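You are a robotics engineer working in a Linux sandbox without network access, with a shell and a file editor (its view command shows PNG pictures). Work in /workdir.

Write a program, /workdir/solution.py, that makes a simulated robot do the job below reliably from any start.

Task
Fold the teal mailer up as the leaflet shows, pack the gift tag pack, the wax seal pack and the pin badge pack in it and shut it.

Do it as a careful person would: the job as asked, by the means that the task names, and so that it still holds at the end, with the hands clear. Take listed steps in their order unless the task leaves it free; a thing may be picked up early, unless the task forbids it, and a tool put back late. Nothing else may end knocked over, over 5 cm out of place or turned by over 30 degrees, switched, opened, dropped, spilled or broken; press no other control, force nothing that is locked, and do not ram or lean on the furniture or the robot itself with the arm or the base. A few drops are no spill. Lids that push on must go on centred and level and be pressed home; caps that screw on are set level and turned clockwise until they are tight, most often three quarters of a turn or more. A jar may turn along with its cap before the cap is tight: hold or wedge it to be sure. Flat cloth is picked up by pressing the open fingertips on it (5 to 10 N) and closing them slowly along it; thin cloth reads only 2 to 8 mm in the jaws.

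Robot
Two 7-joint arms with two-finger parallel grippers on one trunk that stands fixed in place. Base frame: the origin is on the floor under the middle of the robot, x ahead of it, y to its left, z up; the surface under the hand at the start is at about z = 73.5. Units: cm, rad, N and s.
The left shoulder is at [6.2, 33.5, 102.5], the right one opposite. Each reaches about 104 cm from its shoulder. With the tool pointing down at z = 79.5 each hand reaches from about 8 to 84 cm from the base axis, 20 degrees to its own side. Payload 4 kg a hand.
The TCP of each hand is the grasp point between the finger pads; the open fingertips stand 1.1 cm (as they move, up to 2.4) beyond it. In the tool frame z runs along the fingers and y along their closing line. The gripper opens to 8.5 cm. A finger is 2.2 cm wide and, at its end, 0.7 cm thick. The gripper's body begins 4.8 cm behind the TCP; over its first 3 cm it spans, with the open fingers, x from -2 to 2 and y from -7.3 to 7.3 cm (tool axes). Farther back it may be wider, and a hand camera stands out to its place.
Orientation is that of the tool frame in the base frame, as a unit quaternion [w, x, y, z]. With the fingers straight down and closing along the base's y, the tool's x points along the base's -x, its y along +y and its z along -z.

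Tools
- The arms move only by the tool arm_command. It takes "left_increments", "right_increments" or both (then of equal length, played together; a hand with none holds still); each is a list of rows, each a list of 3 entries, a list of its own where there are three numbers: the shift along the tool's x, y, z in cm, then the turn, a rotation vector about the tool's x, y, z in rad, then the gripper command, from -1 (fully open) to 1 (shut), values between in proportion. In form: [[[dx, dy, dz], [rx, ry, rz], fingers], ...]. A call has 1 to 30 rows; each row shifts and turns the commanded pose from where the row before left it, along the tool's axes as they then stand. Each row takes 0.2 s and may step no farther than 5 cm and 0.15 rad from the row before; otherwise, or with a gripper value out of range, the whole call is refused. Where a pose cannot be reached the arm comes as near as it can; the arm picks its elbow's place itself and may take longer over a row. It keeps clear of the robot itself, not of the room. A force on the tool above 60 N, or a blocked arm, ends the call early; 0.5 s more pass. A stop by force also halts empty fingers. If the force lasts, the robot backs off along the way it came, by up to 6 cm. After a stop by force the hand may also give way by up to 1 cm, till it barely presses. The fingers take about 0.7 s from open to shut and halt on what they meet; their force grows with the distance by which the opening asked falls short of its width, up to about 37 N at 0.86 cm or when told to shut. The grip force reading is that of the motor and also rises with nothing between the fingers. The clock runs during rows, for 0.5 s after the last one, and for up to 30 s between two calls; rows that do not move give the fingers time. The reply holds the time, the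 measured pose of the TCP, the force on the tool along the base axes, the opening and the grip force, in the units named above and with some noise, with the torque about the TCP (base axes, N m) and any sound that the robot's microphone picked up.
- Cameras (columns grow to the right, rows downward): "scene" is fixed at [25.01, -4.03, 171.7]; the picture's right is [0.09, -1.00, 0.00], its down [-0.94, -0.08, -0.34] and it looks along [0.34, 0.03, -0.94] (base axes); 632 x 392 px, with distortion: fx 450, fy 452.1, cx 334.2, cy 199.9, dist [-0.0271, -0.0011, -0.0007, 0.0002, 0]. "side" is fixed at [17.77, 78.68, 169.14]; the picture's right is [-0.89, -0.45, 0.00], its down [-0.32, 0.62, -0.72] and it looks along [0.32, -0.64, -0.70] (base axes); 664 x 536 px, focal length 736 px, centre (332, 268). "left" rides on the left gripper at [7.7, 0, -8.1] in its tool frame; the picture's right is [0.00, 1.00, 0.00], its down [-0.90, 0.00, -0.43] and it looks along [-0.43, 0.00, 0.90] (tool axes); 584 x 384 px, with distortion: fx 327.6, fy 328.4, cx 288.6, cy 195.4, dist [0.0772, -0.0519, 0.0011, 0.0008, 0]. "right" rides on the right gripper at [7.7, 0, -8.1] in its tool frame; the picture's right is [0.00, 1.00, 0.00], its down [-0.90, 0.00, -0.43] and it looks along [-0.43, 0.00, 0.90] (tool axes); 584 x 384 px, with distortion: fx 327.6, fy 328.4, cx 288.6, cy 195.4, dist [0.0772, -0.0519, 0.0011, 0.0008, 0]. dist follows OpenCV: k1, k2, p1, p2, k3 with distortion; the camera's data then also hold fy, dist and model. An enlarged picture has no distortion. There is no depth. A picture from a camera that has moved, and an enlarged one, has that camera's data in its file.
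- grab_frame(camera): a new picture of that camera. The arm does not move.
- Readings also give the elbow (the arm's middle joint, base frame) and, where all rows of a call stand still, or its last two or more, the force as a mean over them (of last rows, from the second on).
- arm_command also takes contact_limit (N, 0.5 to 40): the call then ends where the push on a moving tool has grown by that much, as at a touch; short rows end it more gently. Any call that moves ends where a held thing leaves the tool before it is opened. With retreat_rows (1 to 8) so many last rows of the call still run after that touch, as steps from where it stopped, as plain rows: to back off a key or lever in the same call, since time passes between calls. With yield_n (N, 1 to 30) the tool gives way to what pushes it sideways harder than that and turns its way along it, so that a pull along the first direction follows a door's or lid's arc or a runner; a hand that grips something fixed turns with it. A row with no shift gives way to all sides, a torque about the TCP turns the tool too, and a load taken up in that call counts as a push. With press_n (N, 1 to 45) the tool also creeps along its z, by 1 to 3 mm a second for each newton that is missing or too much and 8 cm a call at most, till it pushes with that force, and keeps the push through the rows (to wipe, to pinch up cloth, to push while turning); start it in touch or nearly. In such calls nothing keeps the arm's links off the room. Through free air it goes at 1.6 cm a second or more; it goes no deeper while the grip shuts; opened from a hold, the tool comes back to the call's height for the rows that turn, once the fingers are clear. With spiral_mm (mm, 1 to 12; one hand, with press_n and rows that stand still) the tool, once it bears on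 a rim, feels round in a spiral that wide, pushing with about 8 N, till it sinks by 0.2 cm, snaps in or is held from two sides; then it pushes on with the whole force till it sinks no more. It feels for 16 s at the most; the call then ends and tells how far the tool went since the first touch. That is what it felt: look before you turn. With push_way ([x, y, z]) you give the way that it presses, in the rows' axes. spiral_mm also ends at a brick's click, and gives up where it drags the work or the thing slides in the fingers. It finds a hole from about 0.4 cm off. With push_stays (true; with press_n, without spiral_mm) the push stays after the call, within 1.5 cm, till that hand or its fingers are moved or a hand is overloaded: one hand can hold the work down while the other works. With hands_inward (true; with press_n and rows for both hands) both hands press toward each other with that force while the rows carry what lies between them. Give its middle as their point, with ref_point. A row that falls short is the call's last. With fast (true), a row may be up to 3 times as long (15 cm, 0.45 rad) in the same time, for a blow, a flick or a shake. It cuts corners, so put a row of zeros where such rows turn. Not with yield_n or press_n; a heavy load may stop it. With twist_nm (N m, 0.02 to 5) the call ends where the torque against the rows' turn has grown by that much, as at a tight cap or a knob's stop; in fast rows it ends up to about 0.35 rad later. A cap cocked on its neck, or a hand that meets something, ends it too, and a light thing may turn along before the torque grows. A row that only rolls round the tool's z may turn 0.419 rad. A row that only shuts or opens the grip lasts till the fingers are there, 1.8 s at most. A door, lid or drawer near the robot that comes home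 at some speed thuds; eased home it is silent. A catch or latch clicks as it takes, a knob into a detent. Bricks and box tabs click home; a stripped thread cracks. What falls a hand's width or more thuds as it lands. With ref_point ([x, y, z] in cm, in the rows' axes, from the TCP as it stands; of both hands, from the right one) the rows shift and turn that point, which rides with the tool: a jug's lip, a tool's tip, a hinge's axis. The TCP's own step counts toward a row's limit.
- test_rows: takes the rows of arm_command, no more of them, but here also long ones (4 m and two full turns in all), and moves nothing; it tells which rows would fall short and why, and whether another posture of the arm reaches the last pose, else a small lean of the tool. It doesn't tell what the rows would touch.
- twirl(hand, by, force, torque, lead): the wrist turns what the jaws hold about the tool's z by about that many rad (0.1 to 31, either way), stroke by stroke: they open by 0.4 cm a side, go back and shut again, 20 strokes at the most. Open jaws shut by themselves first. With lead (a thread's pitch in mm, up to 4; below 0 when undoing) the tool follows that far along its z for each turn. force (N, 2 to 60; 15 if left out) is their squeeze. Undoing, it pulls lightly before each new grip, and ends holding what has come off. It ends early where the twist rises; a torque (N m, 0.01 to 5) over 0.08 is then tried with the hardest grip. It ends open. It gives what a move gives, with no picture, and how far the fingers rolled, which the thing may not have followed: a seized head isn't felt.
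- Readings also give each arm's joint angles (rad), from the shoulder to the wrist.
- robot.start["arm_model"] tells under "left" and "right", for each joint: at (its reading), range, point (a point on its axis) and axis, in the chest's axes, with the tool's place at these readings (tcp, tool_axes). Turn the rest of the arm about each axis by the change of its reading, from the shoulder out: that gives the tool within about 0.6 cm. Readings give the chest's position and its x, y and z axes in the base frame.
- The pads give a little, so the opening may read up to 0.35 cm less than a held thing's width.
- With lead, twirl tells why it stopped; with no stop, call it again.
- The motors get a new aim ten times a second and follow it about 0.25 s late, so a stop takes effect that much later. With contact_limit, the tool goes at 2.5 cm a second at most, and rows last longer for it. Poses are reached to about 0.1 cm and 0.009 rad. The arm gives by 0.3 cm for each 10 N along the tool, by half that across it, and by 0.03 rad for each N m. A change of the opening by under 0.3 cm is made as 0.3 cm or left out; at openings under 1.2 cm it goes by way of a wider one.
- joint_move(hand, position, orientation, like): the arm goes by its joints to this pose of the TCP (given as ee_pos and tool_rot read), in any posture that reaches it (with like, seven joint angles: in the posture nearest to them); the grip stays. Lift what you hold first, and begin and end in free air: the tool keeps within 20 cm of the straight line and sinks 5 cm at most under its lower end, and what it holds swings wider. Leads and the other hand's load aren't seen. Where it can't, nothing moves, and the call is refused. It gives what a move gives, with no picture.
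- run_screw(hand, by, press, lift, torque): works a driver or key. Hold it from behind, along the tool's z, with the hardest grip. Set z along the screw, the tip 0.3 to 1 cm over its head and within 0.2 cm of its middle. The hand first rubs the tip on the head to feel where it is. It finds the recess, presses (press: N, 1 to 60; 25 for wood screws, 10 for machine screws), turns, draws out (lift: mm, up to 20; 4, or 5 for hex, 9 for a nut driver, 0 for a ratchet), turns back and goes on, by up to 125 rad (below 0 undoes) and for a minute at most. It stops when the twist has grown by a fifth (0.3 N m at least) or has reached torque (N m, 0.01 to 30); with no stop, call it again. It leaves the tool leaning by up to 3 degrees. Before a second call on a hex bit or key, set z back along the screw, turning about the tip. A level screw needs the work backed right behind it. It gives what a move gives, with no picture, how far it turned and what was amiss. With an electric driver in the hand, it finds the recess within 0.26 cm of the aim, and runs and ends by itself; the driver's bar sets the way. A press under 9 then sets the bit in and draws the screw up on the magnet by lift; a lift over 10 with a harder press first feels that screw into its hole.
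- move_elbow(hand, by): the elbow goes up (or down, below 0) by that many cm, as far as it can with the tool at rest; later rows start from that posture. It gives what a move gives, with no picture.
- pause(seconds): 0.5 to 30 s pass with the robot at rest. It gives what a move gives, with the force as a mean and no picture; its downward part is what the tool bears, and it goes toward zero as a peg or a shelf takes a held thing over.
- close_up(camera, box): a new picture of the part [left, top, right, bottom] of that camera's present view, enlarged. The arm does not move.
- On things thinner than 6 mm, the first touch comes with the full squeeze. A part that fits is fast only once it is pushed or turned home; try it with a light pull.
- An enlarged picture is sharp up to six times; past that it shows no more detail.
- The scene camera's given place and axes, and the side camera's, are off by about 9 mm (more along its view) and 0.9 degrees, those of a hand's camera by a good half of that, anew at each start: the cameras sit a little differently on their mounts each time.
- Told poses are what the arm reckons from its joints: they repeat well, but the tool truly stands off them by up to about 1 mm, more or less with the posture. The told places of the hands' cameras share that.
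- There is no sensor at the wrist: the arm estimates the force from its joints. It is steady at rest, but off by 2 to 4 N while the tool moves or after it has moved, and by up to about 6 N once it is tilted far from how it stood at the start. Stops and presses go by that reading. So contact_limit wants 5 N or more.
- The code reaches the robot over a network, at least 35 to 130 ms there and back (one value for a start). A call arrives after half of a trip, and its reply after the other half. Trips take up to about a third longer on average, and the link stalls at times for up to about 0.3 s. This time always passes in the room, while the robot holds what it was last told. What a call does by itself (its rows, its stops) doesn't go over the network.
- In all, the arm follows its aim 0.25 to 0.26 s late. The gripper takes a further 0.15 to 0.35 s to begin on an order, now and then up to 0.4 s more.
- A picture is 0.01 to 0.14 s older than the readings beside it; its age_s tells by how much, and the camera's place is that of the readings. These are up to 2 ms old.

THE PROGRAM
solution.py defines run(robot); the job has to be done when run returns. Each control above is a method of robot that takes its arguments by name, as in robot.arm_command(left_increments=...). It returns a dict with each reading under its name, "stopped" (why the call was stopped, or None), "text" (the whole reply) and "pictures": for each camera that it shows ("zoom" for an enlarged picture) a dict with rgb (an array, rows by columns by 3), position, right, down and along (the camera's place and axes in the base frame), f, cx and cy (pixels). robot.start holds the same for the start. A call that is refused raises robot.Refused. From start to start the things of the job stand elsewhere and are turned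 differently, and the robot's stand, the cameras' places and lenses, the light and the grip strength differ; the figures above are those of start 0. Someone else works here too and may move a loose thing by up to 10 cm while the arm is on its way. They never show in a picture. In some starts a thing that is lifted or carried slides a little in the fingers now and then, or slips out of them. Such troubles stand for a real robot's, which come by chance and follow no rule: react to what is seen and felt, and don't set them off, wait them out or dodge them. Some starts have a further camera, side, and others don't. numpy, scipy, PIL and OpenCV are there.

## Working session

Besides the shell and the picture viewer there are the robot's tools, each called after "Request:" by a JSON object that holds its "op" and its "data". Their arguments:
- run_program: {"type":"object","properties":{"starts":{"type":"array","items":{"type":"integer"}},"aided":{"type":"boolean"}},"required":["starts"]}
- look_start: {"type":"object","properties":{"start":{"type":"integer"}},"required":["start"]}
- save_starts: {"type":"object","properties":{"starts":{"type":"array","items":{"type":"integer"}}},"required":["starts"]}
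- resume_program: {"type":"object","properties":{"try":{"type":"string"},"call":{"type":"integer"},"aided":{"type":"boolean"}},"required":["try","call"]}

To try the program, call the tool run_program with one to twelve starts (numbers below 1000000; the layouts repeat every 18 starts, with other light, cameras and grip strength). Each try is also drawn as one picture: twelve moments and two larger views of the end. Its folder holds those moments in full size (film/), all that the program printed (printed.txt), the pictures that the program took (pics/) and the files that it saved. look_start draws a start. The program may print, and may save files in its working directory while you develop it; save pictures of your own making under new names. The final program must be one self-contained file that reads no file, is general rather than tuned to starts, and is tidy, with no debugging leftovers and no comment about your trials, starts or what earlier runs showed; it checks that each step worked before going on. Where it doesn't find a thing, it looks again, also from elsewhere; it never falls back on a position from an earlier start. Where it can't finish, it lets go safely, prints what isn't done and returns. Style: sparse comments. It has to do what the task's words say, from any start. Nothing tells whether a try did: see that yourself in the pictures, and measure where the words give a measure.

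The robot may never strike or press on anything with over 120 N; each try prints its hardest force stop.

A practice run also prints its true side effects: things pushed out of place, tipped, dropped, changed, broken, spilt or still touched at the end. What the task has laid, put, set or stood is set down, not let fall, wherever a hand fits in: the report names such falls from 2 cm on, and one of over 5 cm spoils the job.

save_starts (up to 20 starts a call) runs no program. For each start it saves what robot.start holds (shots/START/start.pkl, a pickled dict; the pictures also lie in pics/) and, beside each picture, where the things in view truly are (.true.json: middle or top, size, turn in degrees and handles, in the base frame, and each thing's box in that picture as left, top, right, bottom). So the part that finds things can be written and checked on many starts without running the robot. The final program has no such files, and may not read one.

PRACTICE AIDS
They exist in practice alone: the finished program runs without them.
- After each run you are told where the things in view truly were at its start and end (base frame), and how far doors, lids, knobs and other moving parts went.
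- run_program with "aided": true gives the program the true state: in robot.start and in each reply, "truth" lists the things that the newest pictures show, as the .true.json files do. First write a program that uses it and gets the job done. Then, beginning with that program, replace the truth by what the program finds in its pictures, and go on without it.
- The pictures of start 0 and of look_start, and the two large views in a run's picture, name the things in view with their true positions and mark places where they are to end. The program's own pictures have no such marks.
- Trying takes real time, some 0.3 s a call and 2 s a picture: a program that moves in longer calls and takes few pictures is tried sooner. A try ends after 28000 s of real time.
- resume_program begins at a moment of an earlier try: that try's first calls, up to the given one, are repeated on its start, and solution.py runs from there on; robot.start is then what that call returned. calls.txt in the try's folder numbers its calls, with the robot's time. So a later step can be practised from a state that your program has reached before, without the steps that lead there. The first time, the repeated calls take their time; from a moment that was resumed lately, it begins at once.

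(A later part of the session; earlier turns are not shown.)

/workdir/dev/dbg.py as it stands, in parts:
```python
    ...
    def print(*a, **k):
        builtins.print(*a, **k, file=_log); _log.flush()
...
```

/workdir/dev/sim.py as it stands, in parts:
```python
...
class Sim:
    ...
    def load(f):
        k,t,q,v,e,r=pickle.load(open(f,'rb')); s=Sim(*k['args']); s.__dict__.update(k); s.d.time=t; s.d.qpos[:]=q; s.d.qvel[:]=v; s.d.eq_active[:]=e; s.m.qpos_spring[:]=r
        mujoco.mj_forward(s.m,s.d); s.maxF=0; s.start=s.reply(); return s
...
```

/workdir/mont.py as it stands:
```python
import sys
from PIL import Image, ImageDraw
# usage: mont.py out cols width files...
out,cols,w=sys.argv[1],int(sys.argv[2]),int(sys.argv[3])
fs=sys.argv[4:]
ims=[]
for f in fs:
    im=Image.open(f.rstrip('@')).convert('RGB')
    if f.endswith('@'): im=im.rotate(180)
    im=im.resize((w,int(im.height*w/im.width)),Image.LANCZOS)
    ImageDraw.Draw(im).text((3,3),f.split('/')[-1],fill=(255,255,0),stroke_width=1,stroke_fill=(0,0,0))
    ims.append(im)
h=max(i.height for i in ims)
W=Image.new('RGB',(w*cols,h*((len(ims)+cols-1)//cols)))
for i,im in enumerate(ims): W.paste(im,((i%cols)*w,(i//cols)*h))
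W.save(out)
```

View /workdir/v/a.png

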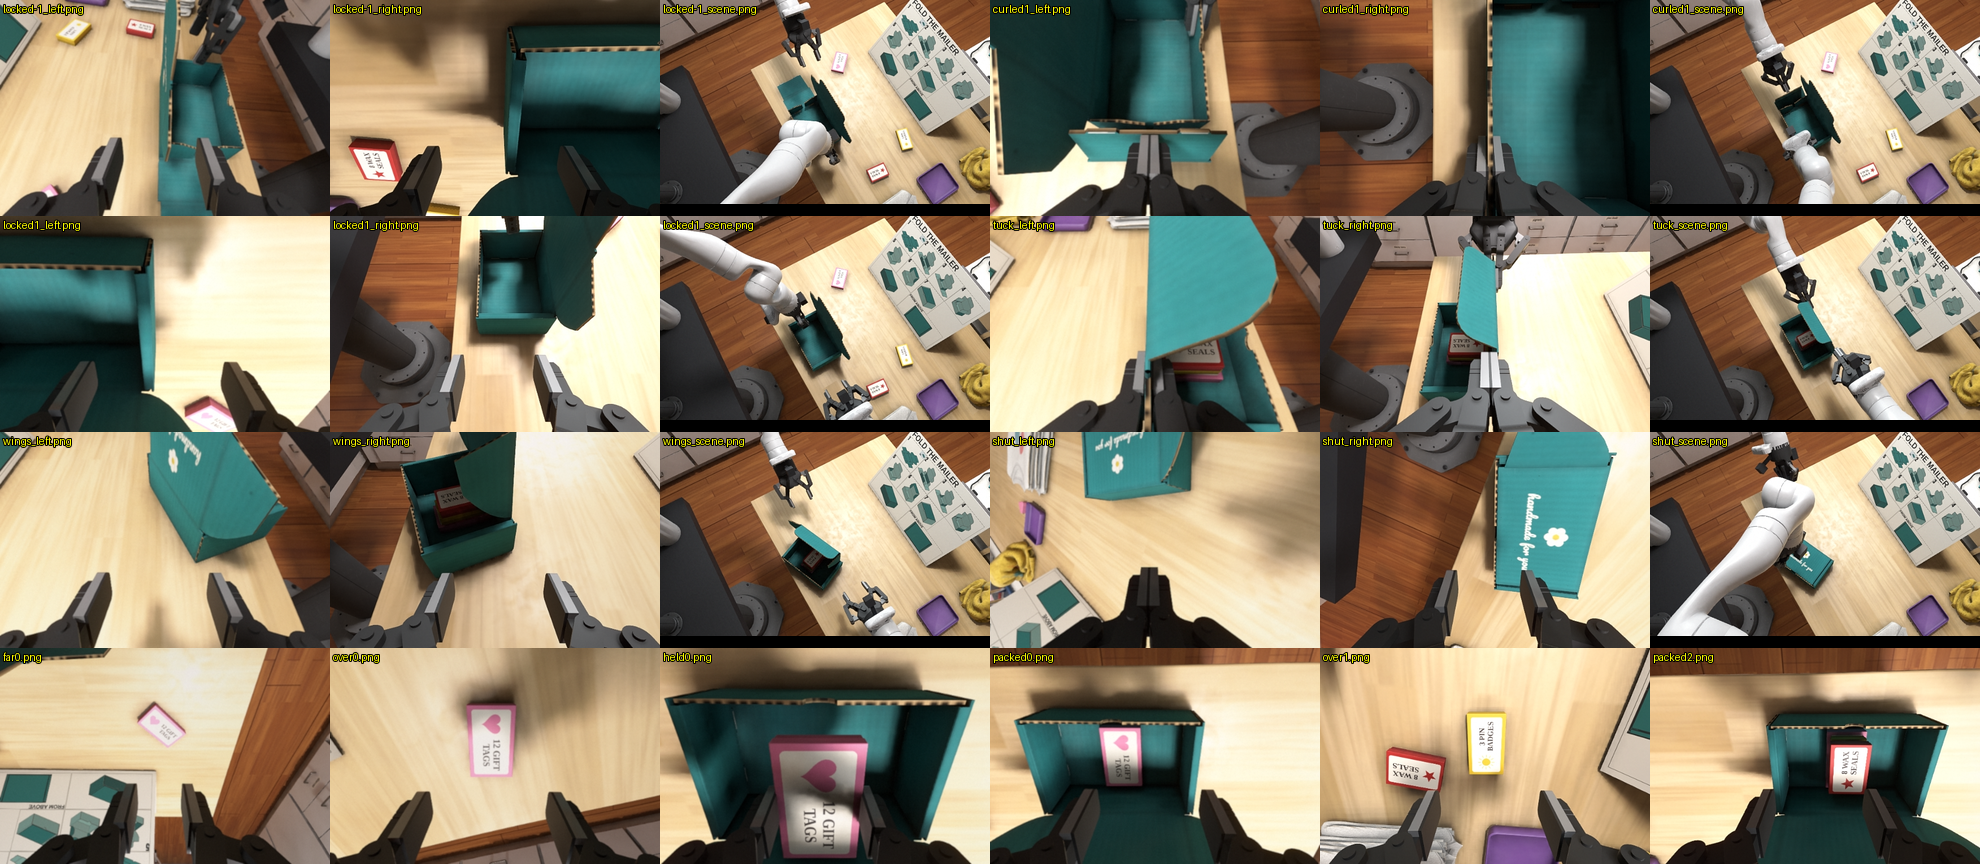

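```bash
cd /workdir; python3 - <<'E'
import pickle,json,numpy as np,sys
sys.path.insert(0,'dev')
from rect import proj
A=np.array
np.set_printoptions(precision=2,suppress=True,linewidth=200)
t=json.load(open('shots/0/pics/000_scene.true.json')); print(type(t), (t if isinstance(t,list) else list(t.values())[0])[:3])
for i in range(18):
    s=pickle.load(open(f'shots/{i}/start.pkl','rb')); T={}
    for c in s['pictures']:
        t=json.load(open(f'shots/{i}/pics/000_{c}.true.json'))
        for x in (t if isinstance(t,list) else t['things']): T[x['name']]=x
    m=T['teal mailer']
    print(i,m['centre'],m['yaw'],s['chest position'],[ (n[:3],T[n]['centre'][:2],T[n]['yaw']) for n in('gift tag pack','wax seal pack','pin badge pack') if n in T])
print(list(s.keys()))
E
```

```text
Traceback (most recent call last):
  File "<stdin>", line 6, in <module>
TypeError: 'float' object is not subscriptable
```

```bash
cd /workdir; python3 mont.py v/a.png 6 330 $(for i in 0 1 2 3 4 5 6 7 8 10 11 12 13 14 15; do echo shots/$i/pics/000_left.png shots/$i/pics/000_right.png; done)
```

```text
(no output)
```

View /workdir/v/a.png

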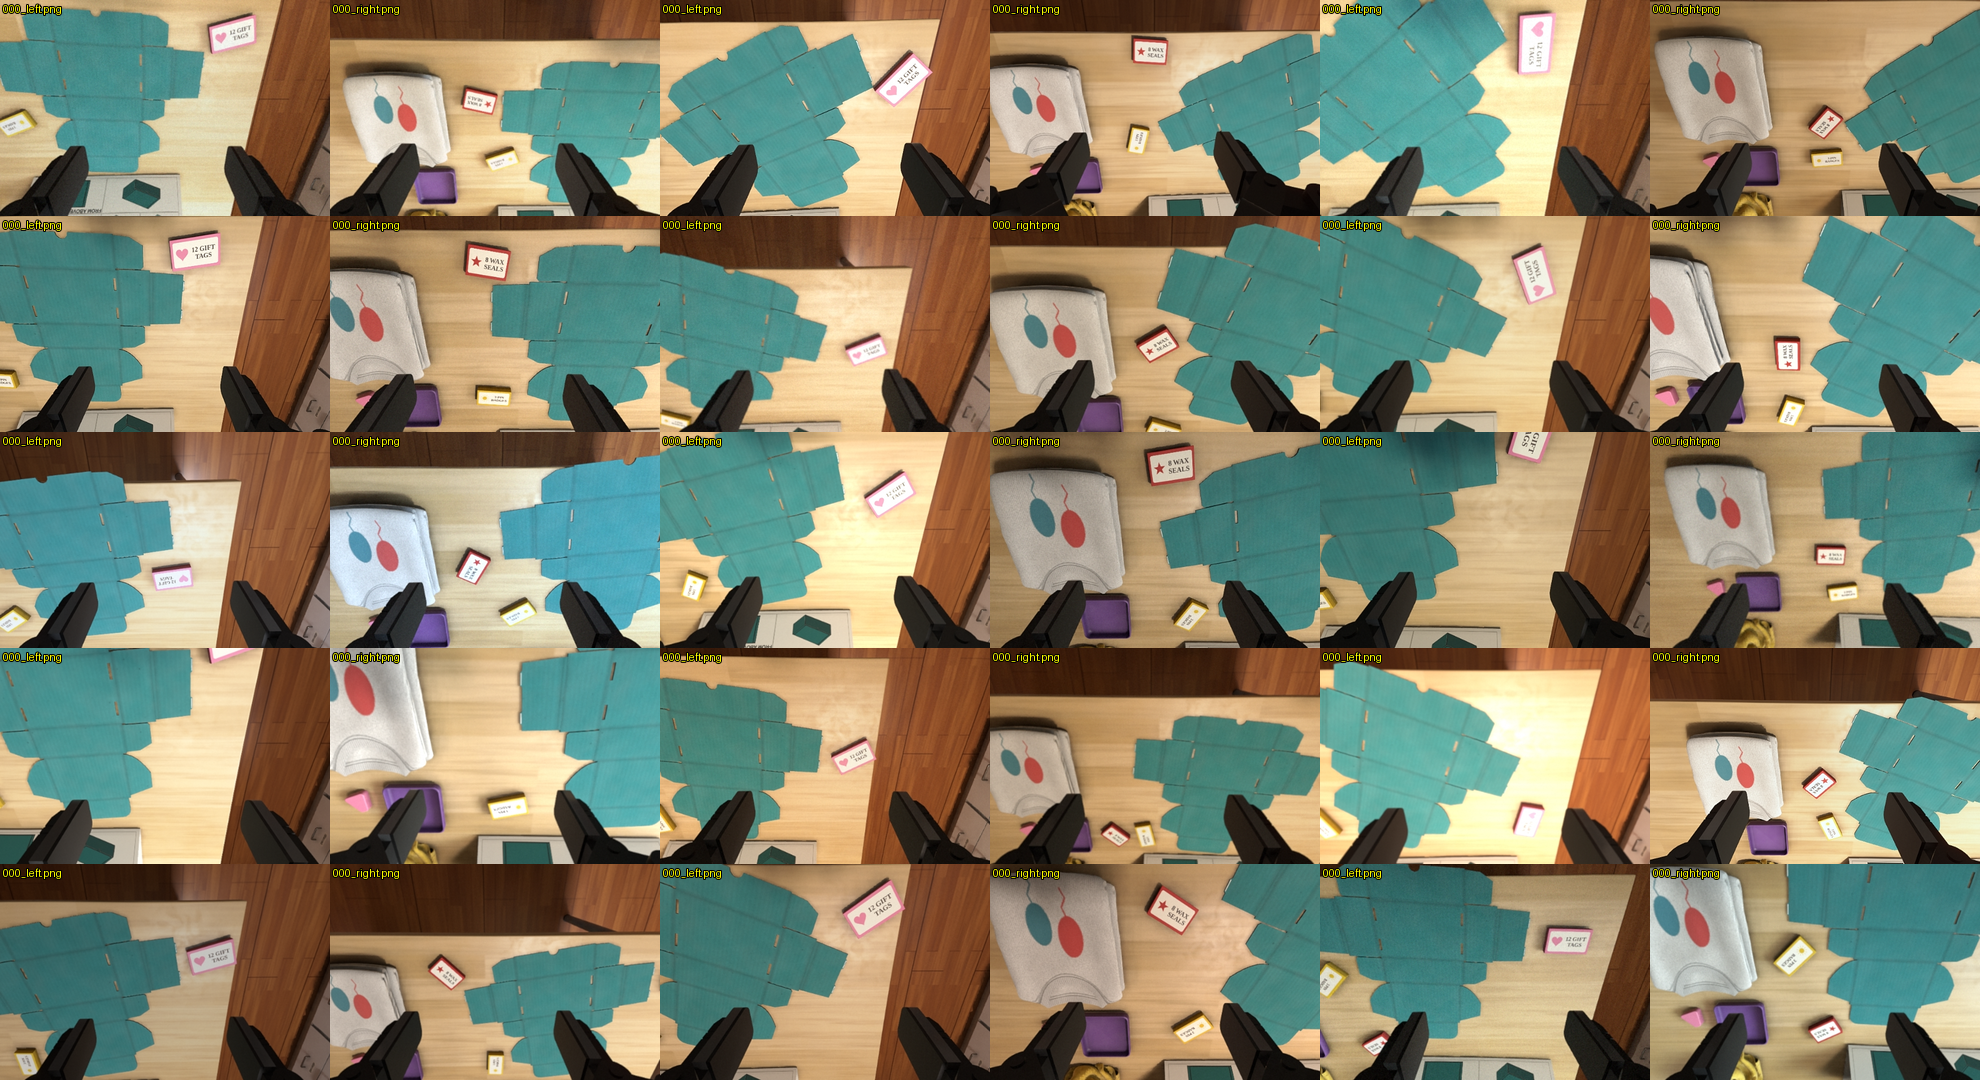

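```bash
cd /workdir; cat > dev/data.py <<'E'
import pickle,json,numpy as np,glob
def shot(i):
    s=pickle.load(open(f'/workdir/shots/{i}/start.pkl','rb')); T={}
    for c in s['pictures']:
        t=json.load(open(f'/workdir/shots/{i}/pics/000_{c}.true.json'))
        for x in [v for v in t.values() if isinstance(v,list)][0]: T[x['name']]=x
    return s,T
E
python3 - <<'E'
import pickle,json,numpy as np,sys
sys.path.insert(0,'dev')
from rect import proj
from data import shot
A=np.array
np.set_printoptions(precision=2,suppress=True,linewidth=200)
for i in range(18):
    s,T=shot(i)
    m=T['teal mailer']
    print(i,m['centre'],m['yaw'],[ (n[:3],T[n]['centre'][:2],T[n]['yaw']) for n in('gift tag pack','wax seal pack','pin badge pack') if n in T])
print(list(s.keys()),s['chest position'],T['wax seal pack'],m)
E
```

```text
0 [56.6, -6.4, 73.6] -92.0 [('gif', [48.7, 21.3], 104.0), ('wax', [52.8, -34.2], -104.0), ('pin', [69.5, -28.7], -68.0)]
1 [61.4, 2.6, 73.6] -65.0 [('gif', [55.3, 30.1], 140.0), ('wax', [48.6, -21.6], 86.0), ('pin', [71.2, -25.1], 167.0)]
2 [56.8, -8.2, 73.6] -55.0 [('gif', [49.2, 17.7], 3.0), ('wax', [65.0, -34.3], -38.0), ('pin', [75.6, -33.6], 96.0)]
3 [54.8, -1.0, 73.6] -91.0 [('gif', [45.9, 23.4], 98.0), ('wax', [45.0, -24.2], 81.0), ('pin', [75.5, -23.2], 86.0)]
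4 [56.6, 4.8, 73.6] -106.0 [('gif', [64.3, 37.4], 115.0), ('wax', [63.1, -18.0], 123.0), ('pin', [87.7, -16.4], 68.0)]
5 [54.4, 0.6, 73.6] -115.0 [('gif', [50.4, 27.6], -156.0), ('wax', [64.8, -25.1], 179.0), ('pin', [81.3, -25.3], -20.0)]
6 [56.0, 4.5, 73.6] -84.0 [('gif', [66.2, 27.3], -81.0), ('wax', [65.1, -24.1], -29.0), ('pin', [78.4, -13.7], -56.0)]
7 [55.2, -11.8, 73.6] -77.0 [('gif', [54.4, 20.5], 126.0), ('wax', [45.5, -33.2], 98.0), ('pin', [77.9, -27.4], -29.0)]
8 [45.2, -2.8, 73.6] -85.0 [('gif', [40.5, 25.2], -15.0), ('wax', [61.8, -23.1], 89.0), ('pin', [73.5, -19.3], 100.0)]
9 [49.4, -8.1, 73.6] -95.0 [('gif', [73.8, 13.2], 45.0), ('wax', [62.0, -32.3], 172.0), ('pin', [77.8, -27.4], 72.0)]
10 [49.5, -3.9, 73.6] -86.0 [('gif', [40.7, 24.9], 108.0), ('wax', [38.9, -29.4], -120.0), ('pin', [73.0, -27.6], -76.0)]
11 [56.9, -0.4, 73.6] -96.0 [('gif', [60.1, 29.7], 119.0), ('wax', [78.6, -29.1], 44.0), ('pin', [78.5, -20.5], 12.0)]
12 [59.0, -0.1, 73.6] -110.0 [('gif', [78.3, 25.8], -11.0), ('wax', [64.7, -27.5], -43.0), ('pin', [79.3, -24.2], 23.0)]
13 [60.4, 0.7, 73.6] -80.0 [('gif', [55.2, 29.5], 107.0), ('wax', [53.8, -25.8], 43.0), ('pin', [83.3, -14.3], 178.0)]
14 [52.2, 2.9, 73.6] -110.0 [('gif', [47.0, 29.5], 125.0), ('wax', [51.2, -28.1], 60.0), ('pin', [76.4, -22.1], -52.0)]
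15 [45.5, -1.9, 73.6] -93.0 [('gif', [47.4, 29.0], 88.0), ('wax', [75.8, -17.1], -59.0), ('pin', [56.3, -23.8], -46.0)]
16 [60.3, 3.7, 73.6] -105.0 [('gif', [52.2, 28.1], -34.0), ('wax', [58.0, -24.5], -32.0), ('pin', [66.9, -24.4], 88.0)]
17 [60.8, -2.0, 73.6] -57.0 [('gif', [66.5, 23.6], 128.0), ('wax', [53.6, -34.7], -10.0), ('pin', [78.0, -31.6], 47.0)]
['stopped', 'text', 't', 'left_ee_pos', 'left_tool_rot', 'left_force', 'left_torque', 'left_width', 'left_gripper_force', 'left_joint angles', 'left_elbow', 'right_ee_pos', 'right_tool_rot', 'right_force', 'right_torque', 'right_width', 'right_gripper_force', 'right_joint angles', 'right_elbow', 'chest position', 'chest axes', 'pictures', 'arm_model'] [0.02, -0.0, 102.48] {'name': 'wax seal pack', 'centre': [53.6, -34.7, 74.3], 'size': [7.0, 4.8, 1.6], 'yaw': -10.0, 'tilt': 0, 'foot_top_z': [73.5, 75.1], 'box': [429, 219, 463, 243]} {'name': 'teal mailer', 'centre': [60.8, -2.0, 73.6], 'size': [18.6, 11.8, 0.3], 'yaw': -57.0, 'tilt': 0, 'foot_top_z': [73.5, 73.8], 'box': [332, 271, 392, 328]}
```

Request:
{"op": "save_starts", "data": {"starts": [18,19,20,21,22,23,24,25,26,27,28,29,30,31,32,33,34,35]}}

```text
shots/18: start.pkl, pics/000_scene.true.json, pics/000_right.true.json, pics/000_left.true.json, pics/000_side.true.json
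shots/19: start.pkl, pics/000_scene.true.json, pics/000_right.true.json, pics/000_left.true.json, pics/000_side.true.json
shots/20: start.pkl, pics/000_scene.true.json, pics/000_right.true.json, pics/000_left.true.json, pics/000_side.true.json
shots/21: start.pkl, pics/000_scene.true.json, pics/000_right.true.json, pics/000_left.true.json, pics/000_side.true.json
shots/22: start.pkl, pics/000_scene.true.json, pics/000_right.true.json, pics/000_left.true.json, pics/000_side.true.json
shots/23: start.pkl, pics/000_scene.true.json, pics/000_right.true.json, pics/000_left.true.json, pics/000_side.true.json
shots/24: start.pkl, pics/000_scene.true.json, pics/000_right.true.json, pics/000_left.true.json, pics/000_side.true.json
shots/25: start.pkl, pics/000_scene.true.json, pics/000_right.true.json, pics/000_left.true.json, pics/000_side.true.json
shots/26: start.pkl, pics/000_scene.true.json, pics/000_right.true.json, pics/000_left.true.json, pics/000_side.true.json
shots/27: start.pkl, pics/000_scene.true.json, pics/000_right.true.json, pics/000_left.true.json, pics/000_side.true.json
shots/28: start.pkl, pics/000_scene.true.json, pics/000_right.true.json, pics/000_left.true.json, pics/000_side.true.json
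shots/29: start.pkl, pics/000_scene.true.json, pics/000_right.true.json, pics/000_left.true.json, pics/000_side.true.json
shots/30: start.pkl, pics/000_scene.true.json, pics/000_right.true.json, pics/000_left.true.json, pics/000_side.true.json
shots/31: start.pkl, pics/000_scene.true.json, pics/000_right.true.json, pics/000_left.true.json, pics/000_side.true.json
shots/32: start.pkl, pics/000_scene.true.json, pics/000_right.true.json, pics/000_left.true.json, pics/000_side.true.json
shots/33: start.pkl, pics/000_scene.true.json, pics/000_right.true.json, pics/000_left.true.json, pics/000_side.true.json
shots/34: start.pkl, pics/000_scene.true.json, pics/000_right.true.json, pics/000_left.true.json, pics/000_side.true.json
shots/35: start.pkl, pics/000_scene.true.json, pics/000_right.true.json, pics/000_left.true.json, pics/000_side.true.json
```

```bash
cd /workdir; python3 - <<'E'
import pickle,json,numpy as np,sys
sys.path.insert(0,'dev')
from rect import proj
from data import shot
A=np.array
np.set_printoptions(precision=2,suppress=True,linewidth=200)
for i in range(18,24):
    s,T=shot(i); s0,_=shot(i-18)
    m=T['teal mailer']; c=s['pictures']['scene']
    print(i,m['centre'],m['yaw'],A(c['position']),A(s0['pictures']['scene']['position']),c['f'],s['left_ee_pos'],s0['left_ee_pos'],list(s['pictures']),s['pictures']['left']['f'],s['pictures']['left']['rgb'].shape,c['rgb'].shape)
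print(s['text'][:1500])
E
python3 mont.py v/a.png 6 330 $(for i in $(seq 18 35); do echo shots/$i/pics/000_scene.png; done) $(for i in 18 21 24 27 30 33; do echo shots/$i/pics/000_left.png; done)
```

```text
18 [56.6, -6.4, 73.6] -92.0 [ 38.08 -20.21 174.27] [ 25.01  -4.03 171.7 ] 487.5 [45.46, 6.95, 103.98] [53.9, 6.82, 107.42] ['scene', 'right', 'left', 'side'] 327.6 (384, 584, 3) (392, 632, 3)
19 [61.4, 2.6, 73.6] -65.0 [ 32.23   5.05 170.72] [ 32.88   3.26 170.97] 412.6 [49.19, 23.08, 105.29] [51.99, 15.84, 100.74] ['scene', 'right', 'left', 'side'] 327.6 (384, 584, 3) (392, 632, 3)
20 [56.8, -8.2, 73.6] -55.0 [ 46.12 -12.25 175.86] [ 45.39 -30.2  173.12] 486.2 [45.16, 8.55, 106.52] [53.53, 9.75, 98.17] ['scene', 'right', 'left', 'side'] 327.6 (384, 584, 3) (392, 632, 3)
21 [54.8, -1.0, 73.6] -91.0 [ 39.21  -6.36 174.5 ] [ 26.71  -8.7  171.06] 465.4 [51.69, 16.82, 101.88] [51.54, 17.11, 102.64] ['scene', 'right', 'left', 'side'] 327.6 (384, 584, 3) (392, 632, 3)
22 [56.6, 4.8, 73.6] -106.0 [ 43.51 -13.61 175.72] [ 36.28  -7.94 175.27] 525.3 [50.37, 20.5, 99.24] [47.51, 26.4, 104.22] ['scene', 'right', 'left', 'side'] 327.6 (384, 584, 3) (392, 632, 3)
23 [54.4, 0.6, 73.6] -115.0 [ 45.63 -16.02 177.76] [ 25.06   3.61 211.19] 531.3 [51.29, 17.95, 98.79] [51.21, 18.14, 100.71] ['scene', 'right', 'left', 'side'] 327.6 (384, 584, 3) (392, 632, 3)
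t: 0.0
left_ee_pos: [51.29, 17.95, 98.79]
left_tool_rot: [0.0, 0.0, 1.0, 0.0]
left_force: [0.0, 0.0, 0.0]
left_torque: [0.0, 0.0, 0.0]
left_width: 8.53
left_gripper_force: 0.0
left_joint angles: [-0.079, 0.529, -0.641, 1.456, 0.321, 1.264, 2.546]
left_elbow: [26.7, 35.31, 139.0]
right_ee_pos: [46.29, -28.58, 106.95]
right_tool_rot: [0.001, 0.001, 1.0, 0.0]
right_force: [0.0, 0.0, 0.0]
right_torque: [0.0, 0.0, 0.0]
right_width: 8.53
right_gripper_force: 0.0
right_joint angles: [-0.726, 0.578, -1.419, 1.494, 0.571, 1.553, 2.464]
right_elbow: [22.1, -48.7, 138.1]
chest position: [-0.0, -0.02, 102.48]
chest axes: [[1.0, 0.0004, 0.0], [-0.0004, 1.0, 0.0], [0.0, 0.0, 1.0]]
```

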